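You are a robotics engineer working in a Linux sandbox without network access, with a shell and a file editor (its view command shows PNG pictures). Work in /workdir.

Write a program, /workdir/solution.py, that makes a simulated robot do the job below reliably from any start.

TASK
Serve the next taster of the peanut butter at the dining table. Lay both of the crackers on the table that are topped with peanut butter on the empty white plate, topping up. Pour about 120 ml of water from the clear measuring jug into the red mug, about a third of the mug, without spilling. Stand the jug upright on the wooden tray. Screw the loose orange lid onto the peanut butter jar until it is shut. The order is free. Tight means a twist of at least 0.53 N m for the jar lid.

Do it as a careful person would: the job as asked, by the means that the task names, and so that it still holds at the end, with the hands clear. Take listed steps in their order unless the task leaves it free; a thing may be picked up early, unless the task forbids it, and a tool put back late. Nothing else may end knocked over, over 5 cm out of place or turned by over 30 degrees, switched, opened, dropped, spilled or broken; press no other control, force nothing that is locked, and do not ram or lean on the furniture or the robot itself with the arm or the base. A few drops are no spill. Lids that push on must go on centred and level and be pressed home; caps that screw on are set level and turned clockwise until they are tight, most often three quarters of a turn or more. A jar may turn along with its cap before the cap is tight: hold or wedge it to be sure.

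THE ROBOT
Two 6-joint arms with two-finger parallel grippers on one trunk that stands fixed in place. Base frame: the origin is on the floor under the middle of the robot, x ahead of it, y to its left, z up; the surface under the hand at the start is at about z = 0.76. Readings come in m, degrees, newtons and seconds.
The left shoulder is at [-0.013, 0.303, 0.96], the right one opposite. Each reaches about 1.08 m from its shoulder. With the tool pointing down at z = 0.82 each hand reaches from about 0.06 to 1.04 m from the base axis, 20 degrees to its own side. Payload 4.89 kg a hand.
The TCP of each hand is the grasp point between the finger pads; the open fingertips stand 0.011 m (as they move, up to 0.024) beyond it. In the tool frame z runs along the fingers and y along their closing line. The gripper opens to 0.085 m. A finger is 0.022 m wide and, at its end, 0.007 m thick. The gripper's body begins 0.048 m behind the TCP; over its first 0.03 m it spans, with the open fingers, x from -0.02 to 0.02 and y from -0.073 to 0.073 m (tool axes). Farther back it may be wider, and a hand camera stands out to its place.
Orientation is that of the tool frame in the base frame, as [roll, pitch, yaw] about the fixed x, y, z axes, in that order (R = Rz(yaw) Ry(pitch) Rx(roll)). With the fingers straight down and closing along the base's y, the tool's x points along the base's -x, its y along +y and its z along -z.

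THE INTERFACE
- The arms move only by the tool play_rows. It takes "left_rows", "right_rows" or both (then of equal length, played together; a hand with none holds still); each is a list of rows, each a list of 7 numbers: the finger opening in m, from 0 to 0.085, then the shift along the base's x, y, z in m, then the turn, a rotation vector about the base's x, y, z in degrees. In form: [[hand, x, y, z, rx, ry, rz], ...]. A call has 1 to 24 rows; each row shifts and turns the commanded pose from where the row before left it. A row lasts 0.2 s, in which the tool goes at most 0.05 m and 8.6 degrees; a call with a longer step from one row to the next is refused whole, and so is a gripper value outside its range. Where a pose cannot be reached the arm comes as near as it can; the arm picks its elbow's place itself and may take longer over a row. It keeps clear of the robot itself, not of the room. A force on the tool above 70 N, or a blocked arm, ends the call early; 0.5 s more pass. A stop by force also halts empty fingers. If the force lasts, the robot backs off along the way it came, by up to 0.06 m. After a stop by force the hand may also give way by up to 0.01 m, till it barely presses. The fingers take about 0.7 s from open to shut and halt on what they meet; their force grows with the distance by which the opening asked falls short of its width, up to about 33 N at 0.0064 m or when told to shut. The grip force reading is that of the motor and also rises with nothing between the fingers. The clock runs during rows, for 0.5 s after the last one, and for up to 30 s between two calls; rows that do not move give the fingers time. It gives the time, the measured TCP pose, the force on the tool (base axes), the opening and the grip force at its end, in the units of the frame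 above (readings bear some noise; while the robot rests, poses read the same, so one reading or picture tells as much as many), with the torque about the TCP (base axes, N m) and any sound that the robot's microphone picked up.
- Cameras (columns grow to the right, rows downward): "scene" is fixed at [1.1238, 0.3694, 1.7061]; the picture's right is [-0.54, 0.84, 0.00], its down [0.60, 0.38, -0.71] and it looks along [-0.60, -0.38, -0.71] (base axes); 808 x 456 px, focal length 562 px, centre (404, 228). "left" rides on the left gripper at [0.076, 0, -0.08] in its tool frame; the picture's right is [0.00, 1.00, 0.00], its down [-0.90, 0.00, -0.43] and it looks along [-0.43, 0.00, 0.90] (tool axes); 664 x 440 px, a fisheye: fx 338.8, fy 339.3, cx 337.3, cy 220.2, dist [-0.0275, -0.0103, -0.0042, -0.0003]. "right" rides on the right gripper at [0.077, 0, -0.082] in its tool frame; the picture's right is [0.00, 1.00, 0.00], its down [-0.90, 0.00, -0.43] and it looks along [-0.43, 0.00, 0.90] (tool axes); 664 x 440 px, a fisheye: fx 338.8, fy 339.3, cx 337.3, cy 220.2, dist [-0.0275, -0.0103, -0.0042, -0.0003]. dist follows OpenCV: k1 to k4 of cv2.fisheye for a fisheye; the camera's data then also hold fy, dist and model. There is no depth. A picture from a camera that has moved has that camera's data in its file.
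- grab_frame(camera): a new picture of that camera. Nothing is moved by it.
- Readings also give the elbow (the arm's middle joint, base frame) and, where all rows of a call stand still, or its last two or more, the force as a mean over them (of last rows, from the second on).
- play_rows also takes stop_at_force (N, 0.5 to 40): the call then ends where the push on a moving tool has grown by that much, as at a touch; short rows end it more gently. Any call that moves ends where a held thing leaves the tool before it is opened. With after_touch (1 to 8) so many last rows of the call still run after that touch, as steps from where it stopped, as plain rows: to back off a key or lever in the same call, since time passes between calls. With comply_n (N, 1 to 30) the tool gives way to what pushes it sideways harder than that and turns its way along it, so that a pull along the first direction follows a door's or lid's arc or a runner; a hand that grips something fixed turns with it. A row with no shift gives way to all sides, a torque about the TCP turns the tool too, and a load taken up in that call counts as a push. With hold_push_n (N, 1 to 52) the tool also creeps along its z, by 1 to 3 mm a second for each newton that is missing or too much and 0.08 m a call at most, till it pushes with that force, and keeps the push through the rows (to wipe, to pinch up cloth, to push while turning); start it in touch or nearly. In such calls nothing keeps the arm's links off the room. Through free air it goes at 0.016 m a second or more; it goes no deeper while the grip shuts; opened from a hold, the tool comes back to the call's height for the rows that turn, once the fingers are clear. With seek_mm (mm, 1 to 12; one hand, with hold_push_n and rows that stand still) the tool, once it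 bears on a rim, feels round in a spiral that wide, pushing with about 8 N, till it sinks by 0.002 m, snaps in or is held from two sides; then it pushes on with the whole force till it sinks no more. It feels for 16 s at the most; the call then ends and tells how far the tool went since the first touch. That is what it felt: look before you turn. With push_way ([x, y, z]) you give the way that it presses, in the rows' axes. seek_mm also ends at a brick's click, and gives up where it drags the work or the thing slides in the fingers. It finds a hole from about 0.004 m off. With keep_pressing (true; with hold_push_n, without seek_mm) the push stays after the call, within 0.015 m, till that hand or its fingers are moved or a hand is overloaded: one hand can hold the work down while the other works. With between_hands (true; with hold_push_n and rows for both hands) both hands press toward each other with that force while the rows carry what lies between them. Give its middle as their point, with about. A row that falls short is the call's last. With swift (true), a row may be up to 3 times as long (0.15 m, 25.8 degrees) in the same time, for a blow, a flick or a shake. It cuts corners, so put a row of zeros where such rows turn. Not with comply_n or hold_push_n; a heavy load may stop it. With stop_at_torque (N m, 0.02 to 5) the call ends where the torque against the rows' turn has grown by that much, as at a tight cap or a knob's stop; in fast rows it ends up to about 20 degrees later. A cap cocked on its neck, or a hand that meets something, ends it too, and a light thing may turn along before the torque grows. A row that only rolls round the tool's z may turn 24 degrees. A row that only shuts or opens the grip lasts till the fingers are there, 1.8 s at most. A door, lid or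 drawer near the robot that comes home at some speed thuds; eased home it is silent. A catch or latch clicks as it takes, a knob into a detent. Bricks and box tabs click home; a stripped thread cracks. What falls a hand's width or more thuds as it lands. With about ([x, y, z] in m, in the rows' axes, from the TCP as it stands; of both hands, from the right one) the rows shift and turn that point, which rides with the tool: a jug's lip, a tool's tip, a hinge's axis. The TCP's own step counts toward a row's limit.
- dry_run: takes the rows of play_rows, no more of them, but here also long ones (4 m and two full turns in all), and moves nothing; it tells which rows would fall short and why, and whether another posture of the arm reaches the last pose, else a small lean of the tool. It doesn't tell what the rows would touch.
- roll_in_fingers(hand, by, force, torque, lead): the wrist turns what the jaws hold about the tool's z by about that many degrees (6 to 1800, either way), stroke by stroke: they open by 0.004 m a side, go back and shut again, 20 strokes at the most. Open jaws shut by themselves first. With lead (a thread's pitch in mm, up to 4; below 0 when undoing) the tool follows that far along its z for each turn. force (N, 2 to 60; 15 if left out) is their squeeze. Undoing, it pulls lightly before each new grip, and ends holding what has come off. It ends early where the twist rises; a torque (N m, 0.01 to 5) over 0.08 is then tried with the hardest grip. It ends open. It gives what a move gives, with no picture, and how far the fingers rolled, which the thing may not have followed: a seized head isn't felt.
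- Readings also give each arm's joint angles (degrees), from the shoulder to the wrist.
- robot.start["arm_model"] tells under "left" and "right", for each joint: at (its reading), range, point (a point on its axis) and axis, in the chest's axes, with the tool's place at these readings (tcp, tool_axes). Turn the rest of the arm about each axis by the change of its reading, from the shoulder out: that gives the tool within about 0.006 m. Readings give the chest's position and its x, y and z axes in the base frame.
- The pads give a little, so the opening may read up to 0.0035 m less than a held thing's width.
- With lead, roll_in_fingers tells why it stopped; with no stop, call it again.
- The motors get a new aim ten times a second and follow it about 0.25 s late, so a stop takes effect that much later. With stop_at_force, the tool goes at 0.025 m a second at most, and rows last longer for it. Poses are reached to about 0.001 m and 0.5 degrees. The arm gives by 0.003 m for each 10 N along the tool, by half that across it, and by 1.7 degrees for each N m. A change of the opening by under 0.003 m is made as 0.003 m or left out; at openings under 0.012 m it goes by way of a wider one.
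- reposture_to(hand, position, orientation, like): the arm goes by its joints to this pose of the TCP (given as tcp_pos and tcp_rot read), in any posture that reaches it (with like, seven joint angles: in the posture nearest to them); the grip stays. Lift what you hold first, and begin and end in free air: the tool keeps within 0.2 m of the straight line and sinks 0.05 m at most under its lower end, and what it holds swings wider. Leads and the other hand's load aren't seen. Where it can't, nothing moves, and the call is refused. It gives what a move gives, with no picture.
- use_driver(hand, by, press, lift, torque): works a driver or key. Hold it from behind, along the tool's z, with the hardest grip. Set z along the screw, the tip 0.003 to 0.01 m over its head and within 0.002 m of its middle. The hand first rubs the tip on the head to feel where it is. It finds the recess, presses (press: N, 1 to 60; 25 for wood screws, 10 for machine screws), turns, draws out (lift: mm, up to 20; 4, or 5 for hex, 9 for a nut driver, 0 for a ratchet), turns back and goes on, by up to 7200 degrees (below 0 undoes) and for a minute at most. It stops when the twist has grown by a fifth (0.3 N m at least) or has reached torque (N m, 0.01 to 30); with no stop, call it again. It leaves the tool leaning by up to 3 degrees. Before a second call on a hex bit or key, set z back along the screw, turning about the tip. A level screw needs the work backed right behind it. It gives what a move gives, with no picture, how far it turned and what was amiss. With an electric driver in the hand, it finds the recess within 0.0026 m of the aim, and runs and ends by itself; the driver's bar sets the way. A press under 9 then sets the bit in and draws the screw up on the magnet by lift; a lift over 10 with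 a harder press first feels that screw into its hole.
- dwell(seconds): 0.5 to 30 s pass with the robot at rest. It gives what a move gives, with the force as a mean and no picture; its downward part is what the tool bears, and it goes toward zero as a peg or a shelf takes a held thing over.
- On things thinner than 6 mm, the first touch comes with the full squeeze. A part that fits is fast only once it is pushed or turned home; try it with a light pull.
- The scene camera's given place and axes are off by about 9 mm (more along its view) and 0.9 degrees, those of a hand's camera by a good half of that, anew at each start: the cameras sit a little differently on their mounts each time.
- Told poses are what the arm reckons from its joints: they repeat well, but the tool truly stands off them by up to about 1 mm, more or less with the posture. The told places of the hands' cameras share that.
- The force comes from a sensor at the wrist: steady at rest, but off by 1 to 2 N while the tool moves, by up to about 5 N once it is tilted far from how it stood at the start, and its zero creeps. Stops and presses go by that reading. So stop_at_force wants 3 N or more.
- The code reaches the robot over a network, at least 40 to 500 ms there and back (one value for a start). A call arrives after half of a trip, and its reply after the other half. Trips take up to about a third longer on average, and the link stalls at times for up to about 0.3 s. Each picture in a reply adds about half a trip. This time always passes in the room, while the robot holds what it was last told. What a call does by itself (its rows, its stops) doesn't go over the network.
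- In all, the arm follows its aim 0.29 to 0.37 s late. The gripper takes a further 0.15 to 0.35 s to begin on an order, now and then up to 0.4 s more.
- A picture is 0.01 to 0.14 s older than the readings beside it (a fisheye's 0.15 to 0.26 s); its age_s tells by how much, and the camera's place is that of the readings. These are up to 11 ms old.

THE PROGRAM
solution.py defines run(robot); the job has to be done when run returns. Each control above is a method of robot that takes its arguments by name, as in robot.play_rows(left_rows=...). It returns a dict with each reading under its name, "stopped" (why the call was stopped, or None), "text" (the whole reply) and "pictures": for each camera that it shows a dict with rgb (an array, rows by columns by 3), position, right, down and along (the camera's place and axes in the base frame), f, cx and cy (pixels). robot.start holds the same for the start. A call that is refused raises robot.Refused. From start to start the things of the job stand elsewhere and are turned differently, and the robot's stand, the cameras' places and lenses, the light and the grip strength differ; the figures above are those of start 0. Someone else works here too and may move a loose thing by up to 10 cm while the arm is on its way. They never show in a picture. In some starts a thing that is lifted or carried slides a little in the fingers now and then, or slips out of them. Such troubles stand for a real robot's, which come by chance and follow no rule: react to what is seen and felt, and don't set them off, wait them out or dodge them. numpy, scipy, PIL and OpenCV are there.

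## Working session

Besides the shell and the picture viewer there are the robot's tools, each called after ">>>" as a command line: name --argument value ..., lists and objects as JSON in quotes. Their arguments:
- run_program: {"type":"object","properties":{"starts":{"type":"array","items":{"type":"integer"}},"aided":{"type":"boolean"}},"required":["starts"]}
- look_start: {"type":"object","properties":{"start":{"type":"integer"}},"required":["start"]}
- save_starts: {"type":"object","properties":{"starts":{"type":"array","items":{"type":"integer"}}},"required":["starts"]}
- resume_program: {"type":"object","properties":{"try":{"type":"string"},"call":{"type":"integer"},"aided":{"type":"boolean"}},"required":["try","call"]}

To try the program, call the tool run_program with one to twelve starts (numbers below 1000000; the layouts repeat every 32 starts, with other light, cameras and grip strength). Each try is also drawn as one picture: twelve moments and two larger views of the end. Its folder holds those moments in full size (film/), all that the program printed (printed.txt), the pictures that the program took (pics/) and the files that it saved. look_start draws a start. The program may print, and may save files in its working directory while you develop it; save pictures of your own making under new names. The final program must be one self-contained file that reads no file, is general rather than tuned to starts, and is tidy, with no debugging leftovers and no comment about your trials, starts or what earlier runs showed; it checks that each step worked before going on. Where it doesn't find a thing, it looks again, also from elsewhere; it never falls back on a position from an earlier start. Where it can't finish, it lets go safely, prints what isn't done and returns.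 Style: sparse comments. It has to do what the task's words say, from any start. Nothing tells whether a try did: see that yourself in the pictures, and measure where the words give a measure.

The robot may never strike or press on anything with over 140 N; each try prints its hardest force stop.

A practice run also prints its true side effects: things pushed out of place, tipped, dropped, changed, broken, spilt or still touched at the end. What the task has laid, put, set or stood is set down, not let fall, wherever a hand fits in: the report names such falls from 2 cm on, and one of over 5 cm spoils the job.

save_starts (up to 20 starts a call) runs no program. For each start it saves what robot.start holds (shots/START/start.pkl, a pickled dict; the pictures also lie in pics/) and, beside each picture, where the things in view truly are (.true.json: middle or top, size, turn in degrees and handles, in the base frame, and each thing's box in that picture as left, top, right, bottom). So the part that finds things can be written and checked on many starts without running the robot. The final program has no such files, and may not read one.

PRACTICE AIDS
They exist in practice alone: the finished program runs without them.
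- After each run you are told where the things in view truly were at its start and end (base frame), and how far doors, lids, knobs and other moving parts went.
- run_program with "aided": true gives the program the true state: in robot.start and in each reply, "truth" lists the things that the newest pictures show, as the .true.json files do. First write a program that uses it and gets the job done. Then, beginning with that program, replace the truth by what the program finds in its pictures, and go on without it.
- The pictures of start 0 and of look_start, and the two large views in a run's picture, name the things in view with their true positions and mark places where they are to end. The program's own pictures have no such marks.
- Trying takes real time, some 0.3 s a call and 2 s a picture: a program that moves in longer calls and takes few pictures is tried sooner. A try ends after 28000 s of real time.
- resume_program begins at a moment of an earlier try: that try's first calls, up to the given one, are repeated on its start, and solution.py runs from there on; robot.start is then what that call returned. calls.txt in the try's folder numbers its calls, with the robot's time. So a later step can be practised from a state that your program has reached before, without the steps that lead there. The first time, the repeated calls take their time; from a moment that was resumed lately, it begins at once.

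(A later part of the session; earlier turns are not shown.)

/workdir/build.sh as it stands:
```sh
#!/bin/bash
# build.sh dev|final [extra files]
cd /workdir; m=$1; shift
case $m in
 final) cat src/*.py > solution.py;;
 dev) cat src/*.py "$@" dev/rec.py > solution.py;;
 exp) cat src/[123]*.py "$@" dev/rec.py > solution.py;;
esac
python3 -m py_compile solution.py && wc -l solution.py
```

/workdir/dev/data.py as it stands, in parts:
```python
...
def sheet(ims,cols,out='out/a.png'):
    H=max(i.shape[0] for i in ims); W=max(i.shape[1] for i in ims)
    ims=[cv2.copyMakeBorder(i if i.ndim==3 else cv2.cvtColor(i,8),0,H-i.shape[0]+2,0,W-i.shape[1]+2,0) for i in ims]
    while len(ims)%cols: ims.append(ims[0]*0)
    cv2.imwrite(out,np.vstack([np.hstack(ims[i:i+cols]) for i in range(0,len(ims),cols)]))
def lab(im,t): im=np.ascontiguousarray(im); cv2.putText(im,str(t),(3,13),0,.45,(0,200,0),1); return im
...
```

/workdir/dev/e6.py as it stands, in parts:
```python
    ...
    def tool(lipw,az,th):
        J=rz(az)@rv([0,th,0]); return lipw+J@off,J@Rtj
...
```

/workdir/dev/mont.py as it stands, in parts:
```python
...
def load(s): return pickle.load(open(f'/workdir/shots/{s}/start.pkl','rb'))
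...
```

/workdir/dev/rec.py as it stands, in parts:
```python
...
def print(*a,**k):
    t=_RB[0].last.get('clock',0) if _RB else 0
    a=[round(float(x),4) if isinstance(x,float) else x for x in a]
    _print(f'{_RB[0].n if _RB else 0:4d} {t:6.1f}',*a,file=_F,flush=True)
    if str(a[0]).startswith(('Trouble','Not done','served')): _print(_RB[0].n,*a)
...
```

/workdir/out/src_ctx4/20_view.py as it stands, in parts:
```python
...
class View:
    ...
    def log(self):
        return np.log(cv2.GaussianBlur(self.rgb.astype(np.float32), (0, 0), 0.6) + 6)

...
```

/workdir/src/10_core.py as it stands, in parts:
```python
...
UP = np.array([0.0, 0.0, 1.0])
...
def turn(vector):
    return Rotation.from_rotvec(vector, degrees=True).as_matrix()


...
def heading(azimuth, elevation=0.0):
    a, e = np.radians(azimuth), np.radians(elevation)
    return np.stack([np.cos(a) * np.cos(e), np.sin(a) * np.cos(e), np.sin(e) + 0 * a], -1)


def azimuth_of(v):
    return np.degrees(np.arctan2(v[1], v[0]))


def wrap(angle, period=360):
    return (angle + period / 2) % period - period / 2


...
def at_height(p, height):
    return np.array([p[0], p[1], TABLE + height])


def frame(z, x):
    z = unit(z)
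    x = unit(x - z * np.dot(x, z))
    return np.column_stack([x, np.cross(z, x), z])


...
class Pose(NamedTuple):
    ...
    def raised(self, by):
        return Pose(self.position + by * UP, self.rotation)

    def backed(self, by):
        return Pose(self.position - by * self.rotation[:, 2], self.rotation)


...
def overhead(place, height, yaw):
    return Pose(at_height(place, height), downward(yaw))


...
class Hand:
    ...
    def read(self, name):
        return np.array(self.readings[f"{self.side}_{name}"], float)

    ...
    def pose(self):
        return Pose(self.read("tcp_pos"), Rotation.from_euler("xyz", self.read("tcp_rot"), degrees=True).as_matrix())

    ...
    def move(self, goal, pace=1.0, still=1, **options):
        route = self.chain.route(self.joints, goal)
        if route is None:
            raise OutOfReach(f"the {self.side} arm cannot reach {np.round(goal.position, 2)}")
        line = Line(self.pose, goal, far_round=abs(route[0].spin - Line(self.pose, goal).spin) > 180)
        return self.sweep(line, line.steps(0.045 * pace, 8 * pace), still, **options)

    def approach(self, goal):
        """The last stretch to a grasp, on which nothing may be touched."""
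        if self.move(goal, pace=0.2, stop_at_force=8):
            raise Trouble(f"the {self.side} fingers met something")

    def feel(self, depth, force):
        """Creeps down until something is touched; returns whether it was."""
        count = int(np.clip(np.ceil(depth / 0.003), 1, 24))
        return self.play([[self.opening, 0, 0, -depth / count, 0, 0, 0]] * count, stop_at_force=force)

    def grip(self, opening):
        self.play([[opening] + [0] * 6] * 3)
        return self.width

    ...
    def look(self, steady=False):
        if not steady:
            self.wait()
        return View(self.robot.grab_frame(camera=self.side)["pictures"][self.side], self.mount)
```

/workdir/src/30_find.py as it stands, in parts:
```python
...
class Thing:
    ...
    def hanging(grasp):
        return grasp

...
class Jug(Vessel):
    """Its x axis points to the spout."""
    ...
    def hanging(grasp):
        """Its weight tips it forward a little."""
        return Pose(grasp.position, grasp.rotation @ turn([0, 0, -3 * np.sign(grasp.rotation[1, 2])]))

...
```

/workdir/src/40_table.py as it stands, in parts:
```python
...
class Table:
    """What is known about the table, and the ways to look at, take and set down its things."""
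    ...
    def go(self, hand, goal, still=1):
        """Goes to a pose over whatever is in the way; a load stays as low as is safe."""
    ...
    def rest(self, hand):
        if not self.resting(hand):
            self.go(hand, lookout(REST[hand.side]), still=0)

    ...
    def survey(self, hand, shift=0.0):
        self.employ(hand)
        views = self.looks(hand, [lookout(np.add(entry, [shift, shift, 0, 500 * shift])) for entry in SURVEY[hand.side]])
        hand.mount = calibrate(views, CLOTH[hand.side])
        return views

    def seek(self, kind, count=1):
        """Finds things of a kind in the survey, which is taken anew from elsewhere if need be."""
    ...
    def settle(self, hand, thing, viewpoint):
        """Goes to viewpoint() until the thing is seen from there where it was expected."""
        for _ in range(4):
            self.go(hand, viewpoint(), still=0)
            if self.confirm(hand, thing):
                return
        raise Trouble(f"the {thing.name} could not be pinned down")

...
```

```bash
cd /workdir; for s in 3 5 7; do echo == $s; grep -v "jar\|seek\|update" runs/018_start$s/log.txt | awk '/gripped0/{f=1} f' | head -48 | cut -c12-60 | paste - - - - - - | sed 's/  */ /g; s/w 0\.0[0-9]* g[^\t]*//g; s/ w 0[.0-9]*//g; s/\.//g; s/tilt/t/g'; done; for s in 3 6; do echo == 017 $s;  grep "gripped\|lifted\|carry\|tipped\|down" runs/017_start$s/log.txt | cut -c12-70 | sed 's/  */ /g; s/ w 0.*//; s/\.//g' | paste - - - - ; done
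```

```text
== 3
 gripped0 [-30 -81 14] -88 t 0 	 lifted [-33 -80 15] -89 t 3 	 out [-33 -80 17] -92 t 5 	 back [-34 -80 17] -92 t 5 	 feel None True h 01124 foot None	 down [-33 -80 16] -91 t 5 
 free [-37 -87 67] -91 t 0 	 gripped1 [-28 -80 17] -85 t 0 	 lifted [-31 -80 18] -86 t 3 	 out [-31 -79 18] -86 t 3 	 back [-31 -80 19] -86 t 3 	 feel None True h 01154 foot None
 down [-35 -80 20] -85 t 3 	 free [-38 -86 72] -90 t 0 	 gripped2 [-29 -80 17] -84 t 0 	 lifted [-32 -80 20] -86 t 3 	 out [-32 -79 20] -86 t 3 	 back [-33 -79 21] -87 t 3 
 feel None True h 0112 foot None	 down [-33 -79 21] -86 t 2 	 free [-34 -84 72] -90 t 0 	 gripped3 [-29 -79 16] -84 t 0 	 lifted [-31 -79 18] -86 t 3 	 out [-31 -79 18] -86 t 3 
 back [-31 -79 18] -86 t 3 	 feel None True h 0109 foot None	 down [-31 -79 19] -86 t 2 	 free [-32 -84 69] -90 t 0 	 gripped4 [-29 -80 17] -84 t 0 	 lifted [-32 -79 18] -86 t 3 
 out [-32 -80 18] -86 t 3 	 back [-31 -79 19] -86 t 3 	 feel None True h 01095 foot None	 down [-31 -79 19] -86 t 2 	 free [-32 -85 69] -90 t 0 	 gripped5 [-30 -80 16] -84 t 0 
 lifted [-31 -80 19] -86 t 3 	 out [-32 -80 18] -86 t 3 	 back [-35 -80 21] -86 t 2 	 feel None True h 01129 foot None	 down [-35 -80 22] -85 t 2 	 free [-36 -84 72] -89 t 0 
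 gripped6 [-29 -81 16] -85 t 0 	 lifted [-32 -80 20] -86 t 3 	 out [-32 -79 19] -86 t 3 	 back [-32 -80 19] -86 t 3 	 feel None True h 01121 foot None	 down [-32 -80 19] -86 t 3 
== 5
 gripped0 [-30 -80 13] -85 t 0 	 lifted [-33 -79 15] -87 t 3 	 out [-33 -79 14] -87 t 3 	 back [-33 -79 16] -87 t 3 	 feel None True h 01093 foot None	 down [-32 -79 14] -86 t 2 
 free [-34 -87 65] -90 t 0 	 gripped1 [-29 -80 17] -85 t 0 	 lifted [-32 -79 20] -86 t 3 	 out [-32 -79 19] -86 t 3 	 back [-32 -79 19] -86 t 3 	 feel None True h 01104 foot None
 down [-31 -79 19] -86 t 2 	 free [-33 -84 69] -90 t 0 	 gripped2 [-29 -79 17] -85 t 0 	 lifted [-32 -79 18] -86 t 3 	 out [-32 -80 17] -86 t 3 	 back [-32 -79 18] -87 t 3 
 feel None True h 01096 foot None	 down [-31 -79 18] -87 t 2 	 free [-33 -84 68] -90 t 0 	 gripped3 [-30 -80 16] -85 t 0 	 lifted [-32 -79 18] -86 t 3 	 out [-32 -80 18] -86 t 3 
 back [-32 -79 19] -86 t 3 	 feel None True h 01098 foot None	 down [-32 -79 18] -86 t 2 	 free [-34 -84 69] -90 t 0 	 gripped4 [-29 -80 16] -85 t 0 	 lifted [-32 -79 18] -86 t 3 
 out [-32 -79 18] -86 t 3 	 back [-33 -79 28] -91 t 5 	 feel None True h 01158 foot None	 down [-33 -79 28] -91 t 5 	 free [-37 -82 79] -86 t 0 	 gripped5 [-30 -80 16] -85 t 0 
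 lifted [-32 -79 17] -86 t 3 	 out [-32 -79 18] -86 t 3 	 back [-33 -79 19] -86 t 3 	 feel None True h 01099 foot None	 down [-32 -79 18] -86 t 2 	 free [-33 -85 68] -90 t 0 
 gripped6 [-29 -79 17] -83 t 0 	 lifted [-31 -79 20] -86 t 3 	 out [-32 -79 21] -87 t 3 	 back [-31 -79 21] -87 t 3 	 feel None True h 01103 foot None	 down [-31 -79 21] -87 t 2 
== 7
 gripped0 [-30 -81 14] -85 t 0 	 lifted [-33 -81 14] -85 t 3 	 out [-33 -81 15] -86 t 3 	 back [-33 -81 14] -85 t 3 	 feel None True h 01092 foot None	 down [-32 -81 14] -85 t 2 
 free [-35 -90 65] -89 t 0 	 gripped1 [-29 -81 18] -84 t 0 	 lifted [-30 -81 22] -86 t 3 	 out [-30 -81 23] -86 t 3 	 back [-30 -81 21] -86 t 3 	 feel None True h 01082 foot None
 down [-30 -81 22] -86 t 2 	 free [-30 -84 72] -88 t 0 	 gripped2 [-29 -82 18] -85 t 0 	 lifted [-31 -81 20] -86 t 3 	 out [-31 -81 19] -86 t 3 	 back [-31 -82 20] -86 t 2 
 feel None True h 01087 foot None	 down [-30 -81 19] -86 t 2 	 free [-31 -86 71] -89 t 0 	 gripped3 [-30 -81 19] -83 t 0 	 lifted [-33 -81 23] -86 t 3 	 out [-33 -80 23] -86 t 3 
 back [-33 -81 23] -86 t 3 	 feel None True h 01132 foot None	 down [-33 -81 22] -86 t 2 	 free [-35 -85 74] -90 t 0 	 gripped4 [-28 -81 18] -84 t 0 	 lifted [-30 -81 20] -85 t 3 
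 out [-35 -81 22] -86 t 3 	 back [-34 -81 22] -86 t 3 	 feel None True h 01122 foot None	 down [-33 -81 22] -86 t 2 	 free [-35 -86 72] -89 t 0 	 gripped5 [-29 -81 18] -84 t 0 
 lifted [-32 -81 20] -86 t 2 	 out [-32 -80 21] -86 t 3 	 back [-32 -81 21] -86 t 3 	 feel None True h 01105 foot None	 down [-31 -81 21] -86 t 2 	 free [-33 -85 72] -90 t 0 
 gripped6 [-29 -81 18] -83 t 0 	 lifted [-31 -81 21] -86 t 3 	 out [-31 -81 21] -86 t 3 	 back [-31 -81 21] -86 t 3 	 feel None True h 01096 foot None	 down [-30 -81 21] -85 t 2 
== 017 3
 gripped loc [-34 -81 16] yaw -85 tilt 0	 lifted loc [-36 -79 18] yaw -86 tilt 4	 carry0 loc [-36 -80 17] yaw -85 tilt 4	 carry1 loc [-36 -79 17] yaw -85 tilt 4
 tipped loc [-36 -80 17] yaw -78 tilt 38	 carry2 loc [-36 -79 16] yaw -85 tilt 4	 carry3 loc [-36 -79 16] yaw -85 tilt 4	 carry4 loc [-36 -80 17] yaw -85 tilt 4
 carry5 loc [-37 -79 16] yaw -85 tilt 4	 tipped loc [-36 -79 17] yaw -78 tilt 38	 carry6 loc [-36 -79 16] yaw -85 tilt 5	 carry7 loc [-36 -79 16] yaw -85 tilt 5
 carry8 loc [-36 -79 15] yaw -85 tilt 5	 carry9 loc [-36 -79 16] yaw -85 tilt 5	 tipped loc [-36 -79 15] yaw -77 tilt 37	 carry10 loc [-37 -79 16] yaw -85 tilt 5
 carry11 loc [-37 -79 16] yaw -85 tilt 5	 carry12 loc [-36 -79 16] yaw -85 tilt 5	 carry13 loc [-37 -79 15] yaw -85 tilt 5	 tipped loc [-35 -79 16] yaw -79 tilt 38
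 down loc [-35 -79 12] yaw -85 tilt 9			
== 017 6
 gripped loc [-34 -80 16] yaw -86 tilt 0	 lifted loc [-35 -80 16] yaw -86 tilt 2	 carry0 loc [-36 -80 16] yaw -86 tilt 2	 carry1 loc [-36 -80 17] yaw -86 tilt 2
 tipped loc [-35 -79 17] yaw -79 tilt 37	 carry2 loc [-35 -79 16] yaw -86 tilt 2	 carry3 loc [-36 -79 16] yaw -86 tilt 2	 carry4 loc [-36 -79 17] yaw -86 tilt 2
 carry5 loc [-36 -79 17] yaw -86 tilt 2	 tipped loc [-36 -80 16] yaw -79 tilt 37	 carry6 loc [-36 -80 17] yaw -86 tilt 2	 carry7 loc [-37 -80 16] yaw -86 tilt 2
 carry8 loc [-36 -79 16] yaw -86 tilt 2	 carry9 loc [-36 -80 17] yaw -86 tilt 2	 tipped loc [-36 -80 16] yaw -78 tilt 37	 carry10 loc [-36 -79 16] yaw -86 tilt 2
 carry11 loc [-37 -80 17] yaw -85 tilt 2	 carry12 loc [-37 -80 17] yaw -86 tilt 2	 carry13 loc [-36 -79 17] yaw -86 tilt 2	 tipped loc [-37 -80 16] yaw -79 tilt 37
 down loc [-37 -80 16] yaw -86 tilt 2			
```

```bash
cd /workdir; grep -h " at \|gripped\|lifted" runs/017_start*/log.txt | cut -c1-150; python3 - <<'E'
exec(open('/workdir/dev/data.py').read())
ims=[]
L=pickle.load(open('runs/017_start3/log.pkl','rb'))['log']; P=[e for e in L if 'pic' in e and 'rel' in e['stack']][:2]
L=pickle.load(open('runs/018_start5/log.pkl','rb'))['log']; Q=[e for e in L if 'pic' in e and 'rel' in e['stack']]; P+=[Q[0],Q[27]]
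for e in P: ims.append(lab(cv2.resize(cv2.imdecode(e['pic']['png'],1)[120:440,130:500,::-1],None,fx=1.9,fy=1.9,interpolation=cv2.INTER_CUBIC),e['n']))
sheet(ims,2)
E
```

```text
  47   98.7 at loc [-34. -84.  16.] yaw -85 tilt 0 w 0.0395 g 0.3 F [ 1.3 -1.4 -0.1] M [ 0.12 -0.03  0.21]
  50  102.4 gripped loc [-34. -81.  16.] yaw -85 tilt 0 w 0.0104 g 29.6 F [ 0.1 -0.6  1.7] M [0.35 0.45 0.2 ]
  53  106.2 lifted loc [-36. -79.  18.] yaw -86 tilt 4 w 0.0101 g 30.3 F [ 0.5 -0.6 -6. ] M [-0.02 -0.53  0.19]
 165  331.8 broke at 0.047 stopped in row 3 (right hand): the held thing left the tool; the commanded pose is now the measured one
  48   90.7 at loc [-34. -84.  16.] yaw -86 tilt 0 w 0.0399 g 0.1 F [-0.2 -0.2  1.6] M [-0.23  0.   -0.17]
  51   93.7 gripped loc [-34. -80.  16.] yaw -86 tilt 0 w 0.01 g 42.8 F [-3.   1.1  3.7] M [-0.21  0.53 -0.3 ]
  54   96.7 lifted loc [-35. -80.  16.] yaw -86 tilt 2 w 0.01 g 42.9 F [-2.5  0.7 -4.4] M [-0.39 -0.54 -0.32]
 166  300.1 broke at 0.047 stopped in row 2 (right hand): the held thing left the tool; the commanded pose is now the measured one
```

View /workdir/out/a.png

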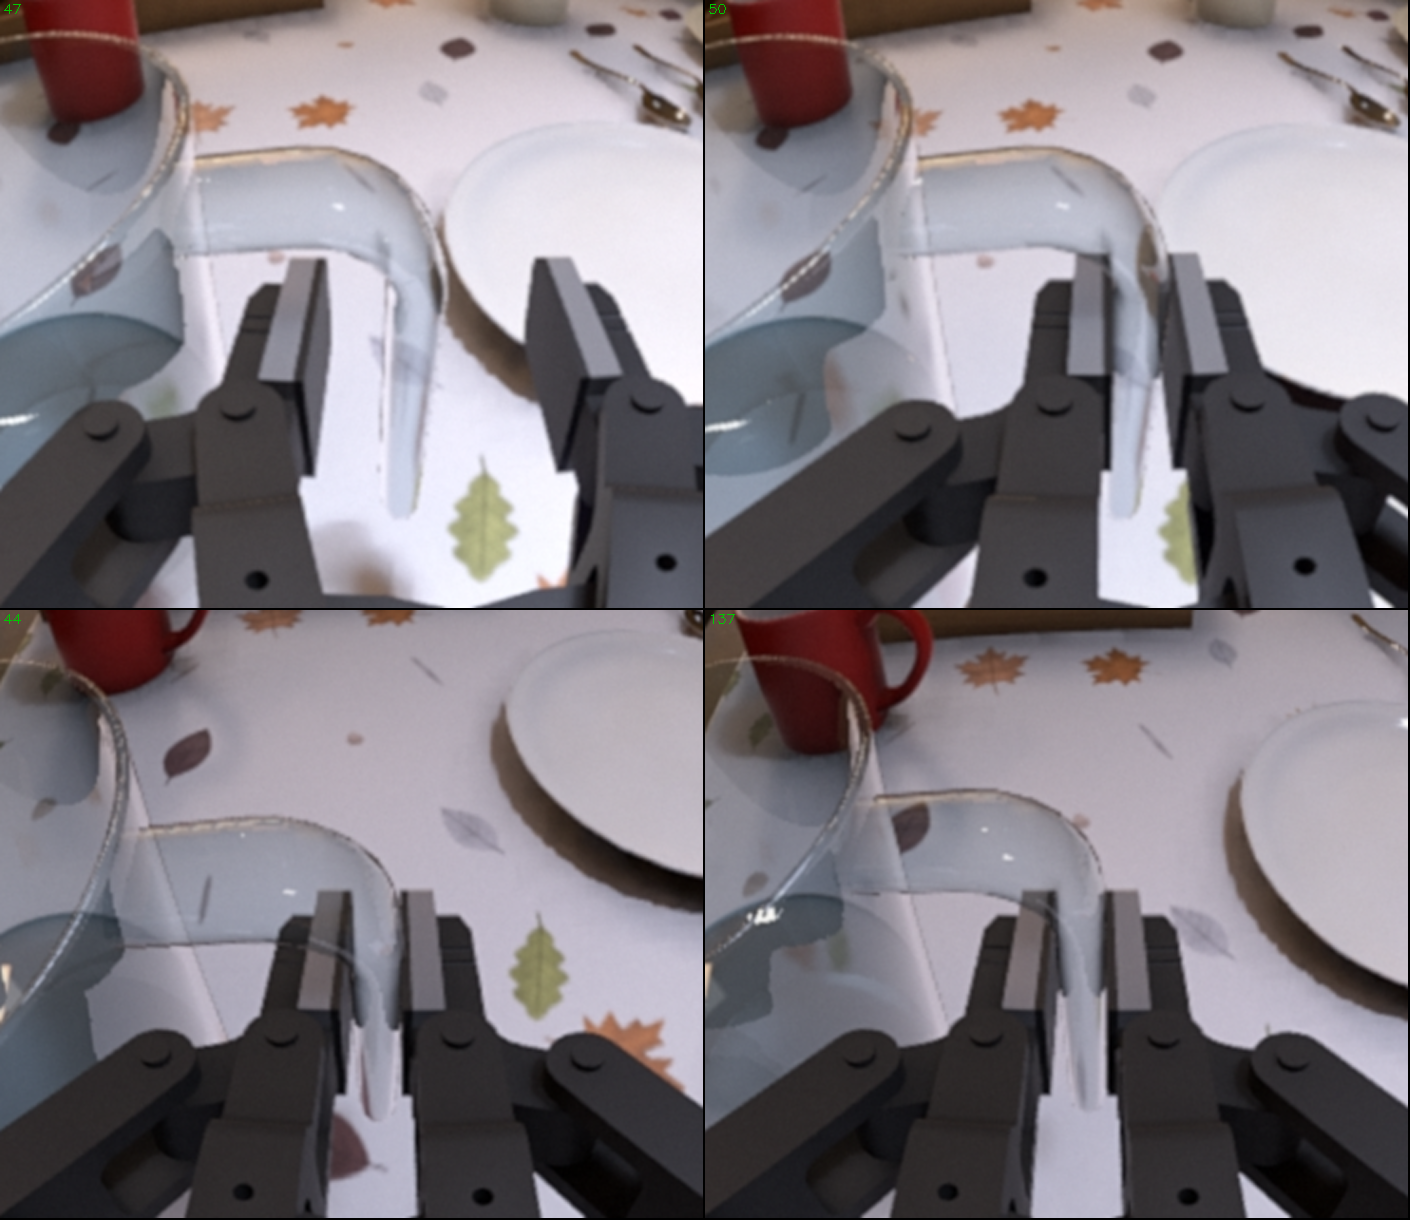

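```bash
cd /workdir; cat > dev/e13.py <<'E'

def tru(name): return [t for t in TRUTH if t['name']==name]
def rel(h,tag):
    h.look(steady=True); t=tru('measuring jug')[0]; loc=(np.array(t['centre'])-h.pose.position)@h.pose.rotation
    print(tag,*(loc*1e3).round().astype(int),'y',round(wrap(t['yaw']-azimuth_of(h.pose.rotation[:,2]))),'t',t['tilt'],'w',round(h.width*1e3,1))
    return t
def run(robot):
    table=Table(robot); R=table.right
    table.rest(table.left); table.views=table.survey(R)
    (jug,)=table.seek(Jug); table.seek(Cruet); table.seek(Jar); table.seek(Mug)
    table.settle(R,jug,lambda:overhead(jug.position,.225,150))
    side=max((-90,90),key=lambda s:-abs(wrap(jug.yaw+s-190)))
    for i,(lean,deep) in enumerate([(20,.004)]*3+[(20,.009)]*3+[(10,.006)]*3):
        g=Pose(np.array([-.0965,0,.106]),frame(heading(side,-lean),UP)); tool=jug.pose@g
        if i==0: table.go(R,tool.backed(.06)); R.grip(.032)
        else: R.move(tool.backed(.05),pace=.4); R.grip(.032)
        R.approach(tool.backed(.012)); rel(R,f'\n{lean} {deep} in'); R.grip(.018); R.approach(tool.backed(-deep)); rel(R,'deep')
        R.grip(0); rel(R,'gripped')
        R.move((jug.pose@Jug.hanging(g.backed(-deep))).raised(.03),pace=.2); rel(R,'lifted')
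        base=R.pose
        for k in range(2):
            R.move(Pose(base.position+[0.04,0.0,0.1],turn([0,0,-15])@base.rotation),pace=.15); R.move(base,pace=.15); rel(R,'carry')
        R.feel(.05,4.5); R.grip(.02); rel(R,'open'); R.move(R.pose.backed(.05),pace=.3); t=rel(R,'free')
        jug.position=at_height(np.array(t['centre'])-.015*heading(t['yaw']),0); jug.yaw=t['yaw']+180
E
./build.sh dev dev/e13.py
```

```text
1734 solution.py
```

>>> run_program --starts '[3,5,7]' --aided true

```text
start 3: the program ran to its end; ended at 443 s after 221 calls; force stops 0; side effects: none; picture: runs/022_start3/film.png
truly, at the start (base frame, m): topped cracker middle [0.499, -0.4, 0.762], turned 133.0 degrees; snack plate middle [0.62, -0.08, 0.77], turned 180.0 degrees; topped cracker middle [0.523, -0.484, 0.762], turned -170.0 degrees; measuring jug middle [0.372, -0.156, 0.832], turned -98.0 degrees; mug middle [0.323, 0.181, 0.807], turned 131.0 degrees; wooden tray middle [0.349, 0.417, 0.791], turned -177.0 degrees; peanut butter jar middle [0.639, -0.548, 0.808], turned -63.0 degrees; mini pumpkin middle [0.39, -0.728, 0.957], turned -160.0 degrees; frozen button middle [0.443, -0.674, 0.837], slid to -0.0 (shut 0.0, open 0.002); peanut butter dollop middle [0.524, -0.484, 0.768]; pine cone middle [0.629, -0.709, 0.943], turned -160.0 degrees; peanut butter dollop middle [0.498, -0.399, 0.769]; pepper shaker cap middle [0.603, -0.682, 0.864], turned 180.0 degrees; reheat button middle [0.443, -0.674, 0.813], slid to -0.0 (shut 0.0, open 0.002); browning dial middle [0.371, -0.656, 0.809], turned to 100.0 degrees (shut 0.0, open 250.0); cancel button middle [0.443, -0.674, 0.789], slid to -0.0 (shut 0.0, open 0.002)
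truly, at the end (base frame, m): topped cracker middle [0.499, -0.4, 0.762], turned 133.0 degrees; snack plate middle [0.62, -0.08, 0.77], turned 180.0 degrees; topped cracker middle [0.523, -0.484, 0.762], turned -170.0 degrees; measuring jug middle [0.33, -0.169, 0.832], turned -84.0 degrees; mug middle [0.323, 0.181, 0.807], turned 131.0 degrees; wooden tray middle [0.349, 0.417, 0.791], turned -177.0 degrees; peanut butter jar middle [0.639, -0.548, 0.808], turned -63.0 degrees; peanut butter dollop middle [0.498, -0.399, 0.769]; jar lid middle [0.599, -0.256, 0.77], turned -180.0 degrees; peanut butter dollop middle [0.524, -0.484, 0.768]; tasting card middle [0.67, -0.318, 0.76], its own corners [[0.766, -0.271, 0.76], [0.597, -0.24, 0.76], [0.574, -0.364, 0.76], [0.743, -0.395, 0.76]], 100% lying open; browning dial middle [0.371, -0.656, 0.809], turned to 100.0 degrees (shut 0.0, open 250.0); frozen button middle [0.443, -0.674, 0.837], slid to -0.0 (shut 0.0, open 0.002); reheat button middle [0.443, -0.674, 0.813], slid to -0.0 (shut 0.0, open 0.002); cancel button middle [0.443, -0.674, 0.789], slid to -0.0 (shut 0.0, open 0.002)
truly, parts that move: frozen button slides from 0 (shut) to 2 (open) mm: -0 at the start, -0 to -0 on the way, -0 at the end; reheat button slides from 0 (shut) to 2 (open) mm: -0 at the start, -0 to -0 on the way, -0 at the end; browning dial turns from 0 (shut) to 250 (open) degrees: 100 at the start, 100 to 100 on the way, 100 at the end; cancel button slides from 0 (shut) to 2 (open) mm: -0 at the start, -0 to -0 on the way, -0 at the end; brew button slides from 0 (shut) to 2 (open) mm: -0 at the start, -0 to -0 on the way, -0 at the end

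start 5: the program ran to its end; ended at 433 s after 221 calls; force stops 0; side effects: none; picture: runs/022_start5/film.png
truly, at the start (base frame, m): topped cracker middle [0.611, -0.46, 0.762], turned -159.0 degrees; snack plate middle [0.67, -0.03, 0.77], turned 180.0 degrees; topped cracker middle [0.589, -0.37, 0.762], turned -165.0 degrees; measuring jug middle [0.413, -0.218, 0.832], turned 101.0 degrees; mug middle [0.377, 0.124, 0.807], turned -15.0 degrees; wooden tray middle [0.451, 0.334, 0.791], turned -6.0 degrees; peanut butter jar middle [0.887, -0.197, 0.808], turned 35.0 degrees; pine cone middle [0.679, -0.659, 0.943], turned -160.0 degrees; brew button middle [0.87, -0.612, 1.02], slid to -0.0 (shut 0.0, open 0.002); pepper shaker cap middle [0.653, -0.632, 0.864], turned 180.0 degrees; salt shaker cap middle [0.713, -0.632, 0.864], turned 180.0 degrees; stop button middle [0.896, -0.611, 1.002], slid to -0.0 (shut 0.0, open 0.002); painted pumpkin middle [0.642, -0.768, 0.983], turned 180.0 degrees; mini pumpkin middle [0.44, -0.678, 0.957], turned -160.0 degrees; vinegar cruet cap middle [0.655, -0.692, 0.864], turned 180.0 degrees; strong button middle [0.914, -0.613, 1.002], slid to -0.0 (shut 0.0, open 0.002)
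truly, at the end (base frame, m): topped cracker middle [0.611, -0.46, 0.762], turned -159.0 degrees; snack plate middle [0.67, -0.03, 0.77], turned 180.0 degrees; topped cracker middle [0.589, -0.37, 0.762], turned -165.0 degrees; measuring jug middle [0.398, -0.214, 0.832], turned 72.0 degrees; mug middle [0.377, 0.124, 0.807], turned -15.0 degrees; wooden tray middle [0.451, 0.334, 0.791], turned -6.0 degrees; peanut butter jar middle [0.887, -0.197, 0.808], turned 35.0 degrees; jar lid middle [0.649, -0.206, 0.77], turned 180.0 degrees; peanut butter dollop middle [0.59, -0.37, 0.768]; tasting card middle [0.72, -0.268, 0.76], its own corners [[0.816, -0.222, 0.76], [0.647, -0.19, 0.76], [0.624, -0.314, 0.76], [0.793, -0.346, 0.76]], 100% lying open; peanut butter dollop middle [0.61, -0.461, 0.769]; teaspoon middle [0.755, 0.135, 0.767], turned -85.0 degrees; teaspoon middle [0.812, 0.14, 0.767], turned -92.0 degrees
truly, parts that move: brew button slides from 0 (shut) to 2 (open) mm: -0 at the start, -0 to -0 on the way, -0 at the end; stop button slides from 0 (shut) to 2 (open) mm: -0 at the start, -0 to -0 on the way, -0 at the end; strong button slides from 0 (shut) to 2 (open) mm: -0 at the start, -0 to -0 on the way, -0 at the end; coffee maker lid turns from 0 (shut) to 100 (open) degrees: -0 at the start, -0 to -0 on the way, -0 at the end; frozen button slides from 0 (shut) to 2 (open) mm: -0 at the start, -0 to -0 on the way, -0 at the end; browning dial turns from 0 (shut) to 250 (open) degrees: 100 at the start, 100 to 100 on the way, 100 at the end; reheat button slides from 0 (shut) to 2 (open) mm: -0 at the start, -0 to -0 on the way, -0 at the end; cancel button slides from 0 (shut) to 2 (open) mm: -0 at the start, -0 to -0 on the way, -0 at the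 end

start 7: the program ran to its end; ended at 396 s after 222 calls; force stops 0; side effects: none; picture: runs/022_start7/film.png
truly, at the start (base frame, m): topped cracker middle [0.636, -0.4, 0.762], turned 159.0 degrees; snack plate middle [0.67, -0.03, 0.77], turned 180.0 degrees; topped cracker middle [0.566, -0.208, 0.762], turned -172.0 degrees; measuring jug middle [0.341, -0.149, 0.832], turned -3.0 degrees; mug middle [0.347, 0.114, 0.807], turned -80.0 degrees; wooden tray middle [0.426, 0.371, 0.791], turned 158.0 degrees; peanut butter jar middle [0.749, -0.237, 0.808], turned -67.0 degrees; mini pumpkin middle [0.44, -0.678, 0.957], turned -160.0 degrees; pine cone middle [0.679, -0.659, 0.943], turned -160.0 degrees; frozen button middle [0.493, -0.624, 0.837], slid to -0.0 (shut 0.0, open 0.002); silk flower bunch middle [0.424, -0.805, 1.049], turned 180.0 degrees; pepper shaker cap middle [0.653, -0.632, 0.864], turned 180.0 degrees; browning dial middle [0.42, -0.607, 0.809], turned to 100.0 degrees (shut 0.0, open 250.0); reheat button middle [0.493, -0.624, 0.813], slid to -0.0 (shut 0.0, open 0.002); peanut butter dollop middle [0.635, -0.4, 0.769]; mug middle [0.735, 0.305, 0.807], turned 150.0 degrees
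truly, at the end (base frame, m): topped cracker middle [0.636, -0.4, 0.762], turned 159.0 degrees; snack plate middle [0.67, -0.03, 0.77], turned 180.0 degrees; topped cracker middle [0.566, -0.208, 0.762], turned -172.0 degrees; measuring jug middle [0.329, -0.195, 0.832], turned 5.0 degrees; mug middle [0.347, 0.114, 0.807], turned -80.0 degrees; wooden tray middle [0.426, 0.371, 0.791], turned 158.0 degrees; peanut butter jar middle [0.749, -0.237, 0.808], turned -67.0 degrees; peanut butter dollop middle [0.567, -0.209, 0.768]; jar lid middle [0.649, -0.206, 0.77], turned 180.0 degrees; tasting card middle [0.72, -0.268, 0.76], its own corners [[0.816, -0.222, 0.76], [0.647, -0.19, 0.76], [0.624, -0.314, 0.76], [0.793, -0.346, 0.76]], 100% lying open; peanut butter dollop middle [0.635, -0.4, 0.769]; teaspoon middle [0.755, 0.135, 0.767], turned -85.0 degrees
truly, parts that move: frozen button slides from 0 (shut) to 2 (open) mm: -0 at the start, -0 to -0 on the way, -0 at the end; browning dial turns from 0 (shut) to 250 (open) degrees: 100 at the start, 100 to 100 on the way, 100 at the end; reheat button slides from 0 (shut) to 2 (open) mm: -0 at the start, -0 to -0 on the way, -0 at the end; cancel button slides from 0 (shut) to 2 (open) mm: -0 at the start, -0 to -0 on the way, -0 at the end; brew button slides from 0 (shut) to 2 (open) mm: -0 at the start, -0 to -0 on the way, -0 at the end; coffee maker lid turns from 0 (shut) to 100 (open) degrees: -0 at the start, -0 to -0 on the way, -0 at the end
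```

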